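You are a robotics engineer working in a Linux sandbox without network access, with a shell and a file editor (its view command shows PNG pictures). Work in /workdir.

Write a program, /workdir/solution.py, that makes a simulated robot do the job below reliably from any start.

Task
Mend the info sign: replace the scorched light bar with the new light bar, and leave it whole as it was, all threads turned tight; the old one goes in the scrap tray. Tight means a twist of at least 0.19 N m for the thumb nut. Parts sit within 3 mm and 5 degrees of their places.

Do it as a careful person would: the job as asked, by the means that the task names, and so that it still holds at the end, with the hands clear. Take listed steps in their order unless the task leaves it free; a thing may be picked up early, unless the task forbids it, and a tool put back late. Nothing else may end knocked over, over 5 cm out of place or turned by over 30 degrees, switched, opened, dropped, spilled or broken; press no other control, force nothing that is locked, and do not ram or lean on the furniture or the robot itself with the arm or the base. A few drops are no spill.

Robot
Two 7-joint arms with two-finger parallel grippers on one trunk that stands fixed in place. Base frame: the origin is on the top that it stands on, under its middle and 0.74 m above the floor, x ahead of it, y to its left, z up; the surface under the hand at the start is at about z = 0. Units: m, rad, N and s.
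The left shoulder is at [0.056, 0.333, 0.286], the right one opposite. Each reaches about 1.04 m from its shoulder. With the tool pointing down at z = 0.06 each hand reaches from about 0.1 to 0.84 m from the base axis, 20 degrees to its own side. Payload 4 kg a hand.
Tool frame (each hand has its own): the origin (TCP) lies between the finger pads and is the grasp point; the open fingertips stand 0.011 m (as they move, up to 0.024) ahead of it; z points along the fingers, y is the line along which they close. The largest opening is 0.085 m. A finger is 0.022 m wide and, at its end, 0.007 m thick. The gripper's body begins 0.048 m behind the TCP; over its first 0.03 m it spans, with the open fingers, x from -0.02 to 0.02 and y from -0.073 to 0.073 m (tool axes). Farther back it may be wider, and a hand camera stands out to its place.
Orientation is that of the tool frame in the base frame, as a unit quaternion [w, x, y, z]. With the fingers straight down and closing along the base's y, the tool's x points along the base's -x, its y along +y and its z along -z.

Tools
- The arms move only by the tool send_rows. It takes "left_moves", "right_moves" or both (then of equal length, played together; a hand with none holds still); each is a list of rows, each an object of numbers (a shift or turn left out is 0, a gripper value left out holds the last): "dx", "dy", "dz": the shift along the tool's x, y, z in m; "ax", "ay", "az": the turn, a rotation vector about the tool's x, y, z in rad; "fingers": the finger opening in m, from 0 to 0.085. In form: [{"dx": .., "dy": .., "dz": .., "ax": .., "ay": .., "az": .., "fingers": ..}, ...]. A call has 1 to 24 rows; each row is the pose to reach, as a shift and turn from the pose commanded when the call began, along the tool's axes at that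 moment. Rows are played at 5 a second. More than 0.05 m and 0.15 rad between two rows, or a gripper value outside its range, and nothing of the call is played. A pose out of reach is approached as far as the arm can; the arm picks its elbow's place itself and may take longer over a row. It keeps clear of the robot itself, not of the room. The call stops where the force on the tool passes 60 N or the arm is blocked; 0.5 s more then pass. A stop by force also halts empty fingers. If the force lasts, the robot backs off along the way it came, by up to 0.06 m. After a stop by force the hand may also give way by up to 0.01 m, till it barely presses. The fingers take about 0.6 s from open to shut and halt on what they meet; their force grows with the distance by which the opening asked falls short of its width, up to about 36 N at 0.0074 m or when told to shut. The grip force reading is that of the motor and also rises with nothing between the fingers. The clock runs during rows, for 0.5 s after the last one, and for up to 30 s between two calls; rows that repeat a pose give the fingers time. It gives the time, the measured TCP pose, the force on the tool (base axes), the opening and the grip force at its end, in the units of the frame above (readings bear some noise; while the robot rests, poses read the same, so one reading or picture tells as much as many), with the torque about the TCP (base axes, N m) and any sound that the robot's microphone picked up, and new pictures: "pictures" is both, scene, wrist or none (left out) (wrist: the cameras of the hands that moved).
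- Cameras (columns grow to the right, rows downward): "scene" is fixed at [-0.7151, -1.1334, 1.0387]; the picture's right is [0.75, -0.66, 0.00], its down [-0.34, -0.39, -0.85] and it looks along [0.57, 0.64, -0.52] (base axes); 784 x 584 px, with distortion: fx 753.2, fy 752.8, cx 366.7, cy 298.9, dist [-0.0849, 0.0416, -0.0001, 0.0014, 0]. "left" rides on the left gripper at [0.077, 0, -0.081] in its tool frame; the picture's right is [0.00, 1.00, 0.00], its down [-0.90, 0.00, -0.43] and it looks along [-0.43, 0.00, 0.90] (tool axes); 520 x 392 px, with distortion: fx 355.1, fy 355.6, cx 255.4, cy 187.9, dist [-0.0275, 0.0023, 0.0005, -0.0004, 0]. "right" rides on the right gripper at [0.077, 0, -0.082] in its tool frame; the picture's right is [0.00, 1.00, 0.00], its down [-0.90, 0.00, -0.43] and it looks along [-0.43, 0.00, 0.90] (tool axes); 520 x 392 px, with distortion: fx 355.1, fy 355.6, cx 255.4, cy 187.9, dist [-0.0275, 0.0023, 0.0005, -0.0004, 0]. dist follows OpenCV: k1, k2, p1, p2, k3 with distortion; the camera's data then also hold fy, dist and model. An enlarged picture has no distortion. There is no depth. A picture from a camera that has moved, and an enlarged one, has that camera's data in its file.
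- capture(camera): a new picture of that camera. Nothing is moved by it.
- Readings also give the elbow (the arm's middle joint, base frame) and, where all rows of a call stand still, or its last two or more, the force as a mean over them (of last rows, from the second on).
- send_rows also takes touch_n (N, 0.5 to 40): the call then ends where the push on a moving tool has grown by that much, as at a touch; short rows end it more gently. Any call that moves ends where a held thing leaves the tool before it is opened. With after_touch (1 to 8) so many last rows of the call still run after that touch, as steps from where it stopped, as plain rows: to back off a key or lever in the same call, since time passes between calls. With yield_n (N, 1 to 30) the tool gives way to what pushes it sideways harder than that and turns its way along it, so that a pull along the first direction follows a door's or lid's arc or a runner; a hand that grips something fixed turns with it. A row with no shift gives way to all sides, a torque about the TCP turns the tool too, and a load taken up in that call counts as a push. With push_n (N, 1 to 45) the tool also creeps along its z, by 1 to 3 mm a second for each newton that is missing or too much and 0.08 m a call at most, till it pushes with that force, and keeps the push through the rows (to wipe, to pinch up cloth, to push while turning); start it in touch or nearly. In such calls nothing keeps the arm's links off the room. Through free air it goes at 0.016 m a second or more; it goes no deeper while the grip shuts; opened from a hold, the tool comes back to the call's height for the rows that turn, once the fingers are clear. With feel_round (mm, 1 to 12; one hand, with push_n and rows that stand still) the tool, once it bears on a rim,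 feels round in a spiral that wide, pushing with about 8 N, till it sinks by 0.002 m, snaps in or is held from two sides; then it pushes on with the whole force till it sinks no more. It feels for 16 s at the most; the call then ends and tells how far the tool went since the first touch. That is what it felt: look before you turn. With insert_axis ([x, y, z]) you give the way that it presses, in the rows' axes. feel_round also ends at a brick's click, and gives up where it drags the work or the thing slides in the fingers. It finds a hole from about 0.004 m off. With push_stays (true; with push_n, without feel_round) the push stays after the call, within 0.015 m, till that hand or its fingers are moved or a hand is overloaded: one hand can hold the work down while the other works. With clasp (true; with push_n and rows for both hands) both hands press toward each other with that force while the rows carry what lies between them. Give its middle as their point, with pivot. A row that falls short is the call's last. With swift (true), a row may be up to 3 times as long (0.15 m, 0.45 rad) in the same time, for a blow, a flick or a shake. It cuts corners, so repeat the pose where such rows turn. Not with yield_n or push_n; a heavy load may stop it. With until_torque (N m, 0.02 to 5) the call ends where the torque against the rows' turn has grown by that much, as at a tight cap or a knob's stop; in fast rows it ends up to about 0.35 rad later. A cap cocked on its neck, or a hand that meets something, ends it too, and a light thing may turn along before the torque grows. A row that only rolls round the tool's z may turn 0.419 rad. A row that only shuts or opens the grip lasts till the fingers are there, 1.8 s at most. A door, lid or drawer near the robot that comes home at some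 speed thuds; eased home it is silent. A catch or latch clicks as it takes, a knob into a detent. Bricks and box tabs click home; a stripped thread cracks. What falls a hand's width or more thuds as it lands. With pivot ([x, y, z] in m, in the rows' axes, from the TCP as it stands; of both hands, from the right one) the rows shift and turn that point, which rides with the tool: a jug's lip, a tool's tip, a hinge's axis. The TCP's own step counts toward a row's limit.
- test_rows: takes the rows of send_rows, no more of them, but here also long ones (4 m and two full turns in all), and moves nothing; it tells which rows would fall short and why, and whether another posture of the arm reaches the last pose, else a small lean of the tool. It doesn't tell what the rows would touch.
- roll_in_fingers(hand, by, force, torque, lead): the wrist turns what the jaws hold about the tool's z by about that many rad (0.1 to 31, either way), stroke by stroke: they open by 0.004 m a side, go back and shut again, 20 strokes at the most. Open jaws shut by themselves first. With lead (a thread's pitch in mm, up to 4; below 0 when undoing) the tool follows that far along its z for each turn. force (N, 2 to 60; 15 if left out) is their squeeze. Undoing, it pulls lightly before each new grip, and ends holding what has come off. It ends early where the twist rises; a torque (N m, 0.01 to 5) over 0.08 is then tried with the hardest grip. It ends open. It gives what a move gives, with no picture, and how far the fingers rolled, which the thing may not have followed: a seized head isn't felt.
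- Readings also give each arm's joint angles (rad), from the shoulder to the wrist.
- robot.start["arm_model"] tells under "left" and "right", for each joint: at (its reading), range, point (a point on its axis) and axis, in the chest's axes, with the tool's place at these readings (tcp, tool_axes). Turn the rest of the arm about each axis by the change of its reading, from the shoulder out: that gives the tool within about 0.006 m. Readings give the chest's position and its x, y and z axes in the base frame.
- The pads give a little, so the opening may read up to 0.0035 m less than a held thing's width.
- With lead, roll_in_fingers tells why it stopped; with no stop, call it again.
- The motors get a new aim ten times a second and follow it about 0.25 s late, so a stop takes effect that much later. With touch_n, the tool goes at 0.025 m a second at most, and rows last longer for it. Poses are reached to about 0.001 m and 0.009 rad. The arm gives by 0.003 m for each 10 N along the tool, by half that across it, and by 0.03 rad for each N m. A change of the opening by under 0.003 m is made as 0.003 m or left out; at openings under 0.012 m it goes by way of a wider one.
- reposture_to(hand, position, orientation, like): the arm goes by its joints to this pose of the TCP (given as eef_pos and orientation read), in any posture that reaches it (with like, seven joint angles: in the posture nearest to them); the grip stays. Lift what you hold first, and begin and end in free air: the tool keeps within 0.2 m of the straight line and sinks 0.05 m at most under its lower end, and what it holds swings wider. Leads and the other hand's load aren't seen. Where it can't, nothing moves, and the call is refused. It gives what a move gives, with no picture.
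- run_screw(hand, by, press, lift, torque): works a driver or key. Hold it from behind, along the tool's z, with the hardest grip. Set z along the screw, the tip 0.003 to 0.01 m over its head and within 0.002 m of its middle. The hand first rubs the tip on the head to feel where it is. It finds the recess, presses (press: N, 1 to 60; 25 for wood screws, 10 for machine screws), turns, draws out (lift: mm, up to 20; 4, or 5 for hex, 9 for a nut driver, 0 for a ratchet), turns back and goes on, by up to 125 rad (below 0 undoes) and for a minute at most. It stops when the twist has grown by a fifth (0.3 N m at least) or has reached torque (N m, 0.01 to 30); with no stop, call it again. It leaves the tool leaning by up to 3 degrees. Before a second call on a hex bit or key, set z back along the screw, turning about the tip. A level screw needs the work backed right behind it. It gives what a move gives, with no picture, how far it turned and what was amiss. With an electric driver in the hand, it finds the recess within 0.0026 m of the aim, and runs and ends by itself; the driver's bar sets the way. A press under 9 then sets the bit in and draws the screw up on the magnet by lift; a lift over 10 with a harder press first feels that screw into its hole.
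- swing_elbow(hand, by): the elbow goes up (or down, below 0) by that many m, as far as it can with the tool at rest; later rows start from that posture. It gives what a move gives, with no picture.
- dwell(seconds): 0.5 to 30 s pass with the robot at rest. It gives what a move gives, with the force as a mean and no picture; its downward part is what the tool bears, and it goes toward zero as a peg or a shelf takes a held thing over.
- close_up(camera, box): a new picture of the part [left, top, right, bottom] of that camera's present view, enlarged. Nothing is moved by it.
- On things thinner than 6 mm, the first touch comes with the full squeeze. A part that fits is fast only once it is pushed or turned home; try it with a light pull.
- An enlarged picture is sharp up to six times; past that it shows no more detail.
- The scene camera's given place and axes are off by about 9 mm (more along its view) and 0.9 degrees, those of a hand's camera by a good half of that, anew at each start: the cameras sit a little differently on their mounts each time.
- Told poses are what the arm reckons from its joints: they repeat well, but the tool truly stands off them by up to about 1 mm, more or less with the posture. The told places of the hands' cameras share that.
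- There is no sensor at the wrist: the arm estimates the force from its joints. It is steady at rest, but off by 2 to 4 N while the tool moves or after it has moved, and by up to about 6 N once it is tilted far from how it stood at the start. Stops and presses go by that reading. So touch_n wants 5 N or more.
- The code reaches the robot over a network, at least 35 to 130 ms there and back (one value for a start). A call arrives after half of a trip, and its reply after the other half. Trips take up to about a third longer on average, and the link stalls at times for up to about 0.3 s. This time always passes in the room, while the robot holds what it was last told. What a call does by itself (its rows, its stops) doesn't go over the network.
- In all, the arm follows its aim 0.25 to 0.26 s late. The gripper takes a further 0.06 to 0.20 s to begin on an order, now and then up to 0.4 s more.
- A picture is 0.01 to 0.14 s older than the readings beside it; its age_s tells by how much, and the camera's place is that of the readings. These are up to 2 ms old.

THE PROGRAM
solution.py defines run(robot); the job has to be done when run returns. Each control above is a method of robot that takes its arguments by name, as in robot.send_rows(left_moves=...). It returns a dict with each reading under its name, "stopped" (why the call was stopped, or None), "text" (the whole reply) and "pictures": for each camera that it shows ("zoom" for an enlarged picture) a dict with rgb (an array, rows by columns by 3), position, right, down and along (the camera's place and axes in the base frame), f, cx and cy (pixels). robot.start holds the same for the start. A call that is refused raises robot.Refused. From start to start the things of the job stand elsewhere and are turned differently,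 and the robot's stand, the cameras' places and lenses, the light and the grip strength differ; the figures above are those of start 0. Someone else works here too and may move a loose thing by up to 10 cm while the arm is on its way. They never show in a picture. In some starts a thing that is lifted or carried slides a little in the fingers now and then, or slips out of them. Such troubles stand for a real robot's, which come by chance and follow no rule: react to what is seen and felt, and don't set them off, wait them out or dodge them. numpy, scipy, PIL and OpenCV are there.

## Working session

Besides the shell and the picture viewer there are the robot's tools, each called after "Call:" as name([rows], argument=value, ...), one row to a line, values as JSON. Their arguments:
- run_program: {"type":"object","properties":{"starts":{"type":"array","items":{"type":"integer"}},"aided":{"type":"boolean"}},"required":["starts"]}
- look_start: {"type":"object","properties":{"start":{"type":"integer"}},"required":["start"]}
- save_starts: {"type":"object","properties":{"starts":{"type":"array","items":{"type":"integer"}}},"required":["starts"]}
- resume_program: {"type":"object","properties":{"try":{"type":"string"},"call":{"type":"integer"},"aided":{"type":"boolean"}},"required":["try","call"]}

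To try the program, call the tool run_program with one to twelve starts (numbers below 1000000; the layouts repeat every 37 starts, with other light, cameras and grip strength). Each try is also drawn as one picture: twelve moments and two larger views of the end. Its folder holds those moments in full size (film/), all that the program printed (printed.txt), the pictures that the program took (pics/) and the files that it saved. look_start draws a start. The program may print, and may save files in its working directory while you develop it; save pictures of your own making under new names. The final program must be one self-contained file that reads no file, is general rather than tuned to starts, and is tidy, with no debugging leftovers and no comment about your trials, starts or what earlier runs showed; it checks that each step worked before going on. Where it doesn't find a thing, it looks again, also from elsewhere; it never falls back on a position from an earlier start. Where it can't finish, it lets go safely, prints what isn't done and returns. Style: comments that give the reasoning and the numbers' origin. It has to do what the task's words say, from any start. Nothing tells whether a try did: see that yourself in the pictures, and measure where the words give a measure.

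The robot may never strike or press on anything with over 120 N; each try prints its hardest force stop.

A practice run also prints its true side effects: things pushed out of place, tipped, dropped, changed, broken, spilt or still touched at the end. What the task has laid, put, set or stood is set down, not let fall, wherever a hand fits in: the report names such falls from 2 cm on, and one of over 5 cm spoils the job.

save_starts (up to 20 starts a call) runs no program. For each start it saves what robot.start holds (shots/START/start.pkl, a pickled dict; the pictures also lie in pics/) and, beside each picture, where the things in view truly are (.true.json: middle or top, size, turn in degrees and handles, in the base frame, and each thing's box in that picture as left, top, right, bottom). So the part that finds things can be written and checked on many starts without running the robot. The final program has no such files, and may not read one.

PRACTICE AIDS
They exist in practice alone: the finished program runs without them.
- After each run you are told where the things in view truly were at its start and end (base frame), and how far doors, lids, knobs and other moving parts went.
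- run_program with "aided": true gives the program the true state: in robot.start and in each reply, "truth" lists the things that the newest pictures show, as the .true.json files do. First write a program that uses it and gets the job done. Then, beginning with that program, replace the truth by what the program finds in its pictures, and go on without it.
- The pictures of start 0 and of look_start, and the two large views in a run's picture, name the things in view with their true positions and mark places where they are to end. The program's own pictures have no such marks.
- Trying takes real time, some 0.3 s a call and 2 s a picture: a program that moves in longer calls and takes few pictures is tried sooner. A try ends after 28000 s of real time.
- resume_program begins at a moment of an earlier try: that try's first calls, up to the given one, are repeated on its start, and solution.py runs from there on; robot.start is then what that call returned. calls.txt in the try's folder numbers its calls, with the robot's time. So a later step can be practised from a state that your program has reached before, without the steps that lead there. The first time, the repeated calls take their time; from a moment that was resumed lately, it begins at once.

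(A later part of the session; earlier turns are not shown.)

View /workdir/dev/m2.jpg

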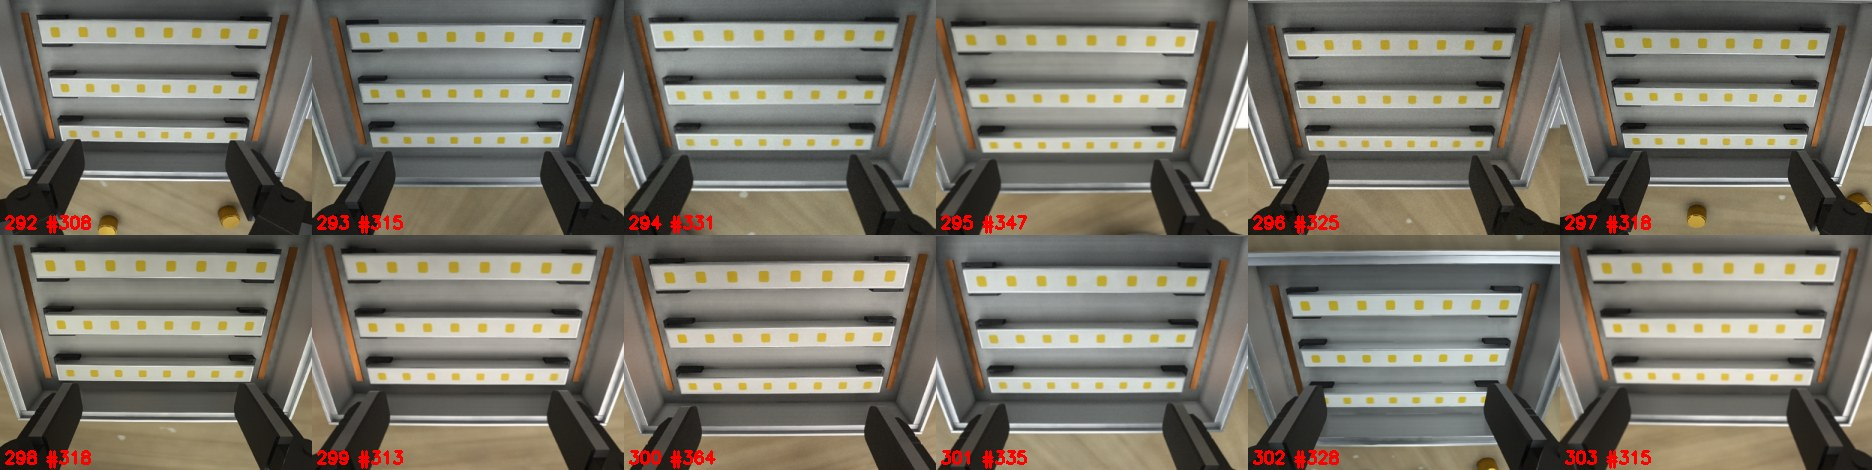

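View /workdir/dev/m.jpg

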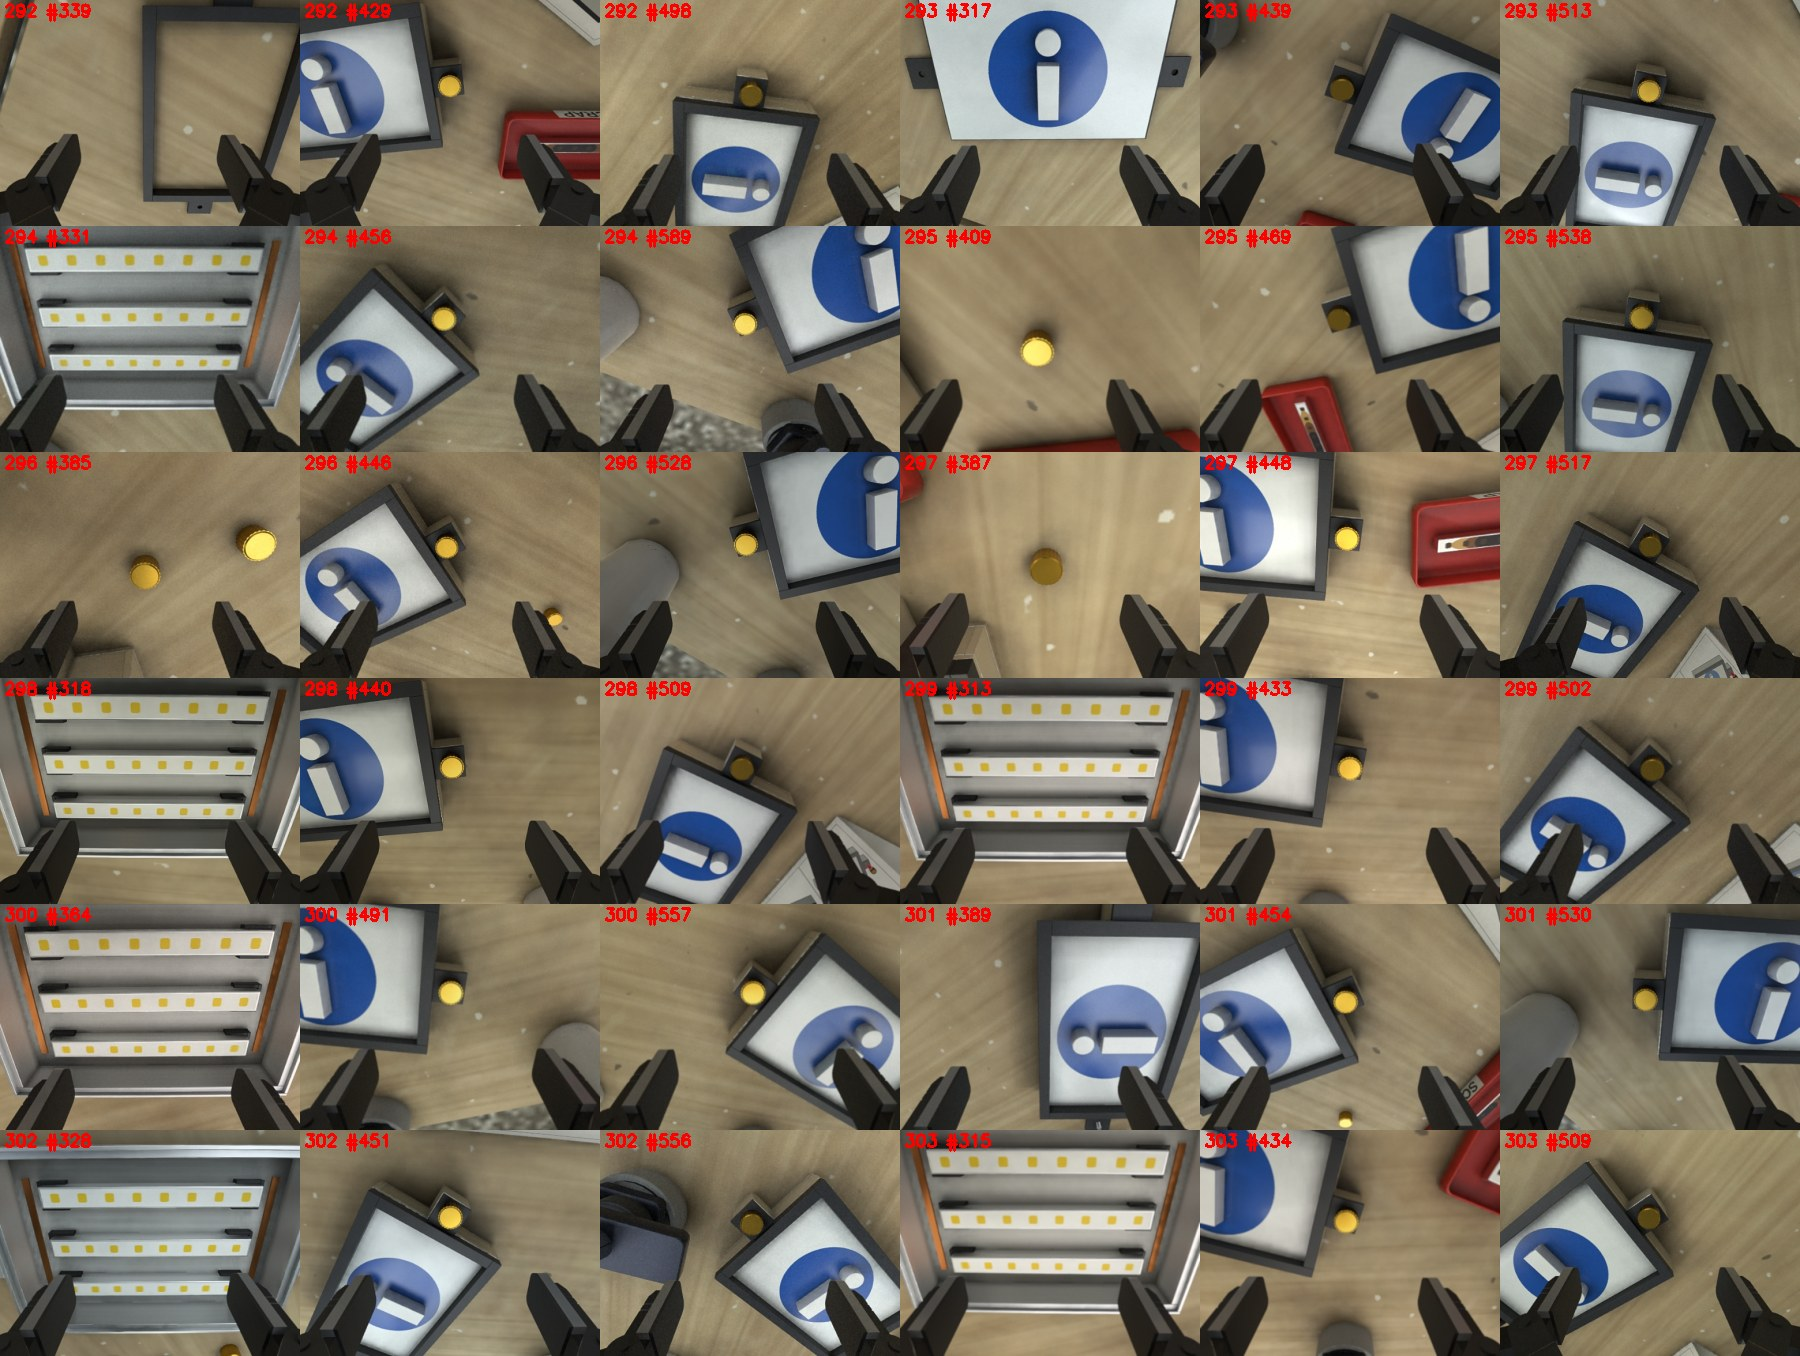

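Call:
run_program(starts=[304,305,306,307,308,309,310,311,312,313,314,315])

```text
start 304: the program ran to its end; ended at 937 s after 448 calls; force stops 0; side effects: none; picture: runs/079_start304/film.png
truly, at the start (base frame, m): sign housing middle [0.259, -0.134, 0.027], turned -87.0 degrees; new light bar middle [0.227, -0.647, 0.008], turned 66.0 degrees; sign face middle [0.259, -0.134, 0.047], turned -87.0 degrees; sign frame middle [0.259, -0.134, 0.047], turned -87.0 degrees; thumb nut middle [0.252, 0.011, 0.053], turned -87.0 degrees; thumb nut middle [0.267, -0.278, 0.053], turned -87.0 degrees; scrap top [0.35, -0.591, 0.004], turned -86.0 degrees; repair leaflet middle [0.622, -0.246, 0.133], turned -72.0 degrees; scrap tray middle [0.35, -0.591, 0.014], turned -86.0 degrees
truly, at the end (base frame, m): sign housing middle [0.259, -0.131, 0.027], turned -87.0 degrees; sign face middle [0.258, -0.131, 0.047], turned -87.0 degrees; sign frame middle [0.259, -0.131, 0.047], turned -87.0 degrees; thumb nut middle [0.252, 0.014, 0.053], turned 125.0 degrees; thumb nut middle [0.266, -0.276, 0.053], turned 68.0 degrees; scorched light bar middle [0.35, -0.591, 0.012], turned -86.0 degrees; scrap top [0.35, -0.591, 0.004], turned -86.0 degrees
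A thumb nut is tight: it bore 0.62 N m.
A thumb nut is tight: it bore 0.47 N m.
The sign is mended.

start 305: the program ran to its end; ended at 971 s after 463 calls; force stops 0; side effects: none; picture: runs/079_start305/film.png
truly, at the start (base frame, m): sign housing middle [0.342, 0.19, 0.027], turned -25.0 degrees; new light bar middle [0.232, -0.197, 0.008], turned 117.0 degrees; sign face middle [0.342, 0.19, 0.047], turned -25.0 degrees; sign frame middle [0.342, 0.19, 0.047], turned -25.0 degrees; thumb nut middle [0.211, 0.253, 0.053], turned -25.0 degrees; thumb nut middle [0.473, 0.128, 0.053], turned -25.0 degrees; scrap top [0.456, -0.216, 0.004], turned 148.0 degrees; scrap tray middle [0.456, -0.216, 0.014], turned 148.0 degrees; repair leaflet middle [0.727, 0.14, 0.133], turned -92.0 degrees
truly, at the end (base frame, m): sign housing middle [0.342, 0.19, 0.027], turned -25.0 degrees; sign face middle [0.342, 0.19, 0.047], turned -25.0 degrees; sign frame middle [0.342, 0.189, 0.047], turned -25.0 degrees; thumb nut middle [0.211, 0.251, 0.053], turned 47.0 degrees; thumb nut middle [0.474, 0.129, 0.053], turned 107.0 degrees; scorched light bar middle [0.456, -0.216, 0.012], turned -32.0 degrees; scrap top [0.456, -0.216, 0.004], turned 148.0 degrees
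A thumb nut is tight: it bore 0.59 N m.
A thumb nut is tight: it bore 0.57 N m.
The sign is mended.

start 306: the program ran to its end; ended at 958 s after 477 calls; force stops 0; side effects: none; picture: runs/079_start306/film.png
truly, at the start (base frame, m): sign housing middle [0.288, -0.102, 0.027], turned -51.0 degrees; new light bar middle [0.155, -0.609, 0.008], turned -70.0 degrees; sign face middle [0.288, -0.102, 0.047], turned -51.0 degrees; sign frame middle [0.288, -0.102, 0.047], turned -51.0 degrees; thumb nut middle [0.198, 0.012, 0.053], turned -51.0 degrees; thumb nut middle [0.379, -0.215, 0.053], turned -51.0 degrees; scrap top [0.386, -0.525, 0.004], turned 108.0 degrees; scrap tray middle [0.386, -0.525, 0.014], turned 108.0 degrees; repair leaflet middle [0.644, -0.242, 0.133], turned -94.0 degrees
truly, at the end (base frame, m): sign housing middle [0.289, -0.099, 0.027], turned -51.0 degrees; sign face middle [0.289, -0.1, 0.047], turned -51.0 degrees; sign frame middle [0.289, -0.1, 0.047], turned -51.0 degrees; thumb nut middle [0.198, 0.014, 0.053], turned 16.0 degrees; thumb nut middle [0.38, -0.212, 0.053], turned 77.0 degrees; scorched light bar middle [0.387, -0.526, 0.012], turned -72.0 degrees; scrap top [0.386, -0.525, 0.004], turned 108.0 degrees
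Setback: the frame didn't go into its place.
A thumb nut is tight: it bore 0.56 N m.
A thumb nut is tight: it bore 0.59 N m.
The sign is mended.

start 307: the program ran to its end; ended at 1006 s after 471 calls; force stops 0; side effects: none; picture: runs/079_start307/film.png
truly, at the start (base frame, m): sign housing middle [0.473, -0.125, 0.027], turned 71.0 degrees; new light bar middle [0.746, -0.097, 0.008], turned 103.0 degrees; sign face middle [0.473, -0.125, 0.047], turned 71.0 degrees; sign frame middle [0.473, -0.125, 0.047], turned 71.0 degrees; thumb nut middle [0.425, -0.262, 0.053], turned 71.0 degrees; thumb nut middle [0.522, 0.011, 0.053], turned 71.0 degrees; scrap top [0.763, 0.089, 0.004], turned -168.0 degrees; repair leaflet middle [0.699, 0.322, 0.133], turned -2.0 degrees; scrap tray middle [0.763, 0.089, 0.014], turned -168.0 degrees
truly, at the end (base frame, m): sign housing middle [0.473, -0.126, 0.027], turned 71.0 degrees; sign face middle [0.473, -0.126, 0.047], turned 71.0 degrees; sign frame middle [0.473, -0.126, 0.047], turned 71.0 degrees; thumb nut middle [0.425, -0.263, 0.053], turned -30.0 degrees; thumb nut middle [0.521, 0.011, 0.053], turned 111.0 degrees; scorched light bar middle [0.762, 0.089, 0.012], turned 12.0 degrees; scrap top [0.763, 0.089, 0.004], turned -168.0 degrees
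A thumb nut is tight: it bore 0.56 N m.
A thumb nut is tight: it bore 0.52 N m.
The sign is mended.

start 308: the program ran to its end; ended at 1050 s after 491 calls; force stops 0; side effects: none; picture: runs/079_start308/film.png
truly, at the start (base frame, m): sign housing middle [0.334, -0.128, 0.027], turned -34.0 degrees; new light bar middle [0.176, -0.511, 0.008], turned -108.0 degrees; sign face middle [0.334, -0.128, 0.047], turned -34.0 degrees; sign frame middle [0.334, -0.128, 0.047], turned -34.0 degrees; thumb nut middle [0.213, -0.047, 0.053], turned -34.0 degrees; thumb nut middle [0.454, -0.208, 0.053], turned -34.0 degrees; scrap top [0.435, -0.475, 0.004], turned 94.0 degrees; scrap tray middle [0.435, -0.475, 0.014], turned 94.0 degrees; repair leaflet middle [0.696, -0.123, 0.133], turned -85.0 degrees
truly, at the end (base frame, m): sign housing middle [0.334, -0.127, 0.027], turned -34.0 degrees; sign face middle [0.334, -0.127, 0.047], turned -34.0 degrees; sign frame middle [0.334, -0.127, 0.047], turned -34.0 degrees; thumb nut middle [0.214, -0.047, 0.053], turned 67.0 degrees; thumb nut middle [0.455, -0.208, 0.053], turned -24.0 degrees; scorched light bar middle [0.435, -0.473, 0.012], turned -87.0 degrees; scrap top [0.435, -0.475, 0.004], turned 94.0 degrees
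Setback: the new bar slipped out of the fingers.
A thumb nut is tight: it bore 0.51 N m.
A thumb nut is tight: it bore 0.54 N m.
The sign is mended.

start 309: the program ran to its end; ended at 994 s after 461 calls; force stops 0; side effects: none; picture: runs/079_start309/film.png
truly, at the start (base frame, m): sign housing middle [0.296, 0.168, 0.027], turned -126.0 degrees; new light bar middle [0.197, -0.233, 0.008], turned 104.0 degrees; sign face middle [0.296, 0.168, 0.047], turned -126.0 degrees; sign frame middle [0.296, 0.168, 0.047], turned -126.0 degrees; thumb nut middle [0.382, 0.285, 0.053], turned -126.0 degrees; thumb nut middle [0.211, 0.051, 0.053], turned -126.0 degrees; scrap top [0.354, -0.24, 0.004], turned -122.0 degrees; scrap tray middle [0.354, -0.24, 0.014], turned -122.0 degrees; repair leaflet middle [0.68, -0.029, 0.133], turned -76.0 degrees
truly, at the end (base frame, m): sign housing middle [0.294, 0.167, 0.027], turned -126.0 degrees; sign face middle [0.294, 0.167, 0.047], turned -126.0 degrees; sign frame middle [0.294, 0.168, 0.047], turned -126.0 degrees; thumb nut middle [0.38, 0.284, 0.053], turned -54.0 degrees; thumb nut middle [0.209, 0.05, 0.053], turned 33.0 degrees; scorched light bar middle [0.354, -0.24, 0.012], turned -122.0 degrees; scrap top [0.354, -0.24, 0.004], turned -122.0 degrees
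A thumb nut is tight: it bore 0.51 N m.
A thumb nut is tight: it bore 0.56 N m.
The sign is mended.

start 310: the program ran to its end; ended at 923 s after 445 calls; force stops 0; side effects: none; picture: runs/079_start310/film.png
truly, at the start (base frame, m): sign housing middle [0.432, -0.092, 0.027], turned -82.0 degrees; new light bar middle [0.219, -0.164, 0.008], turned -49.0 degrees; sign face middle [0.432, -0.092, 0.047], turned -82.0 degrees; sign frame middle [0.432, -0.092, 0.047], turned -82.0 degrees; thumb nut middle [0.412, 0.051, 0.053], turned -82.0 degrees; thumb nut middle [0.452, -0.236, 0.053], turned -82.0 degrees; scrap top [0.274, -0.45, 0.004], turned 100.0 degrees; repair leaflet middle [0.696, -0.012, 0.133], turned -97.0 degrees; scrap tray middle [0.274, -0.45, 0.014], turned 100.0 degrees
truly, at the end (base frame, m): sign housing middle [0.432, -0.094, 0.027], turned -83.0 degrees; sign face middle [0.432, -0.095, 0.047], turned -83.0 degrees; sign frame middle [0.433, -0.094, 0.047], turned -83.0 degrees; thumb nut middle [0.414, 0.05, 0.053], turned -93.0 degrees; thumb nut middle [0.451, -0.238, 0.053], turned 156.0 degrees; scorched light bar middle [0.274, -0.451, 0.012], turned -79.0 degrees; scrap top [0.274, -0.45, 0.004], turned 100.0 degrees
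A thumb nut is tight: it bore 0.74 N m.
A thumb nut is tight: it bore 0.65 N m.
The sign is mended.

start 311: the program ran to its end; ended at 996 s after 466 calls; force stops 0; side effects: none; picture: runs/079_start311/film.png
truly, at the start (base frame, m): sign housing middle [0.257, -0.05, 0.027], turned -121.0 degrees; new light bar middle [0.147, -0.626, 0.008], turned -47.0 degrees; sign face middle [0.257, -0.05, 0.047], turned -121.0 degrees; sign frame middle [0.257, -0.05, 0.047], turned -121.0 degrees; thumb nut middle [0.331, 0.075, 0.053], turned -121.0 degrees; thumb nut middle [0.183, -0.175, 0.053], turned -121.0 degrees; scrap top [0.266, -0.346, 0.004], turned -177.0 degrees; repair leaflet middle [0.57, -0.174, 0.133], turned -78.0 degrees; scrap tray middle [0.266, -0.346, 0.014], turned -177.0 degrees
truly, at the end (base frame, m): sign housing middle [0.258, -0.051, 0.027], turned -121.0 degrees; sign face middle [0.258, -0.05, 0.047], turned -121.0 degrees; sign frame middle [0.258, -0.05, 0.047], turned -120.0 degrees; thumb nut middle [0.332, 0.074, 0.053], turned -176.0 degrees; thumb nut middle [0.184, -0.175, 0.053], turned -172.0 degrees; scorched light bar middle [0.268, -0.347, 0.012], turned -176.0 degrees; scrap top [0.266, -0.346, 0.004], turned -177.0 degrees
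A thumb nut is tight: it bore 0.54 N m.
A thumb nut is tight: it bore 0.50 N m.
The sign is mended.

start 312: the program ran to its end; ended at 932 s after 445 calls; force stops 0; side effects: none; picture: runs/079_start312/film.png
truly, at the start (base frame, m): sign housing middle [0.352, 0.152, 0.027], turned -102.0 degrees; new light bar middle [0.265, -0.278, 0.008], turned -114.0 degrees; sign face middle [0.352, 0.152, 0.047], turned -102.0 degrees; sign frame middle [0.352, 0.152, 0.047], turned -102.0 degrees; thumb nut middle [0.382, 0.294, 0.053], turned -102.0 degrees; thumb nut middle [0.322, 0.01, 0.053], turned -102.0 degrees; scrap top [0.428, -0.283, 0.004], turned -103.0 degrees; scrap tray middle [0.428, -0.283, 0.014], turned -103.0 degrees; repair leaflet middle [0.678, 0.01, 0.133], turned -91.0 degrees
truly, at the end (base frame, m): sign housing middle [0.354, 0.153, 0.027], turned -102.0 degrees; sign face middle [0.354, 0.154, 0.047], turned -102.0 degrees; sign frame middle [0.354, 0.154, 0.047], turned -102.0 degrees; thumb nut middle [0.383, 0.295, 0.053], turned 90.0 degrees; scorched light bar middle [0.428, -0.284, 0.012], turned -102.0 degrees; scrap top [0.428, -0.283, 0.004], turned -103.0 degrees
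A thumb nut is tight: it bore 0.59 N m.
A thumb nut is tight: it bore 0.72 N m.
The sign is mended.

start 313: the program ran to its end; ended at 963 s after 450 calls; force stops 0; side effects: none; picture: runs/079_start313/film.png
truly, at the start (base frame, m): sign housing middle [0.281, -0.065, 0.027], turned -37.0 degrees; new light bar middle [0.233, -0.369, 0.008], turned 138.0 degrees; sign face middle [0.281, -0.065, 0.047], turned -37.0 degrees; sign frame middle [0.281, -0.065, 0.047], turned -37.0 degrees; thumb nut middle [0.165, 0.022, 0.053], turned -37.0 degrees; thumb nut middle [0.397, -0.151, 0.053], turned -37.0 degrees; scrap top [0.426, -0.378, 0.004], turned -85.0 degrees; repair leaflet middle [0.632, -0.078, 0.133], turned -93.0 degrees; scrap tray middle [0.426, -0.378, 0.014], turned -85.0 degrees
truly, at the end (base frame, m): sign housing middle [0.281, -0.065, 0.027], turned -37.0 degrees; sign face middle [0.281, -0.065, 0.047], turned -37.0 degrees; sign frame middle [0.281, -0.066, 0.047], turned -37.0 degrees; thumb nut middle [0.165, 0.021, 0.053], turned -161.0 degrees; thumb nut middle [0.398, -0.152, 0.053], turned 80.0 degrees; scorched light bar middle [0.426, -0.379, 0.012], turned -85.0 degrees; scrap top [0.426, -0.378, 0.004], turned -85.0 degrees
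A thumb nut is tight: it bore 0.56 N m.
A thumb nut is tight: it bore 0.65 N m.
The sign is mended.

start 314: the program ran to its end; ended at 968 s after 472 calls; force stops 0; side effects: none; picture: runs/079_start314/film.png
truly, at the start (base frame, m): sign housing middle [0.245, -0.098, 0.027], turned -107.0 degrees; new light bar middle [0.31, -0.341, 0.008], turned -165.0 degrees; sign face middle [0.245, -0.098, 0.047], turned -107.0 degrees; sign frame middle [0.245, -0.098, 0.047], turned -107.0 degrees; thumb nut middle [0.287, 0.04, 0.053], turned -107.0 degrees; thumb nut middle [0.203, -0.237, 0.053], turned -107.0 degrees; scrap top [0.313, -0.479, 0.004], turned -10.0 degrees; scrap tray middle [0.313, -0.479, 0.014], turned -10.0 degrees; repair leaflet middle [0.607, -0.233, 0.133], turned -83.0 degrees
truly, at the end (base frame, m): sign housing middle [0.243, -0.099, 0.027], turned -107.0 degrees; sign face middle [0.243, -0.1, 0.047], turned -107.0 degrees; sign frame middle [0.243, -0.1, 0.047], turned -107.0 degrees; thumb nut middle [0.285, 0.039, 0.053], turned -137.0 degrees; thumb nut middle [0.201, -0.238, 0.053], turned -106.0 degrees; scorched light bar middle [0.314, -0.479, 0.012], turned 170.0 degrees; scrap top [0.313, -0.479, 0.004], turned -10.0 degrees
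A thumb nut is tight: it bore 0.62 N m.
A thumb nut is tight: it bore 0.45 N m.
The sign is mended.

start 315: the program ran to its end; ended at 952 s after 443 calls; force stops 0; side effects: none; picture: runs/079_start315/film.png
truly, at the start (base frame, m): sign housing middle [0.339, 0.005, 0.027], turned -107.0 degrees; new light bar middle [0.235, -0.307, 0.008], turned -140.0 degrees; sign face middle [0.339, 0.005, 0.047], turned -107.0 degrees; sign frame middle [0.339, 0.005, 0.047], turned -107.0 degrees; thumb nut middle [0.381, 0.143, 0.053], turned -107.0 degrees; thumb nut middle [0.296, -0.134, 0.053], turned -107.0 degrees; scrap top [0.395, -0.337, 0.004], turned -86.0 degrees; repair leaflet middle [0.634, -0.112, 0.133], turned -81.0 degrees; scrap tray middle [0.395, -0.337, 0.014], turned -86.0 degrees
truly, at the end (base frame, m): sign housing middle [0.34, 0.004, 0.027], turned -107.0 degrees; sign face middle [0.341, 0.004, 0.047], turned -107.0 degrees; sign frame middle [0.34, 0.005, 0.047], turned -107.0 degrees; thumb nut middle [0.383, 0.143, 0.053], turned 106.0 degrees; thumb nut middle [0.298, -0.134, 0.053], turned 164.0 degrees; scorched light bar middle [0.395, -0.337, 0.012], turned -86.0 degrees; scrap top [0.395, -0.337, 0.004], turned -86.0 degrees
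A thumb nut is tight: it bore 0.67 N m.
A thumb nut is tight: it bore 0.60 N m.
The sign is mended.
```

```bash
cd /workdir && diff solution.py dev/final_078.py && echo same && python dev/inside.py '079_*' && cp dev/m.jpg dev/m_inside079.jpg && python dev/ends.py '079_*' && cp dev/m.jpg dev/m_ends079.jpg; ls -la dev/m_*079.jpg
```

```text
same
-rw-r--r-- 1 agent agent 451647 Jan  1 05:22 dev/m_ends079.jpg
-rw-r--r-- 1 agent agent 188758 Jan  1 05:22 dev/m_inside079.jpg
```

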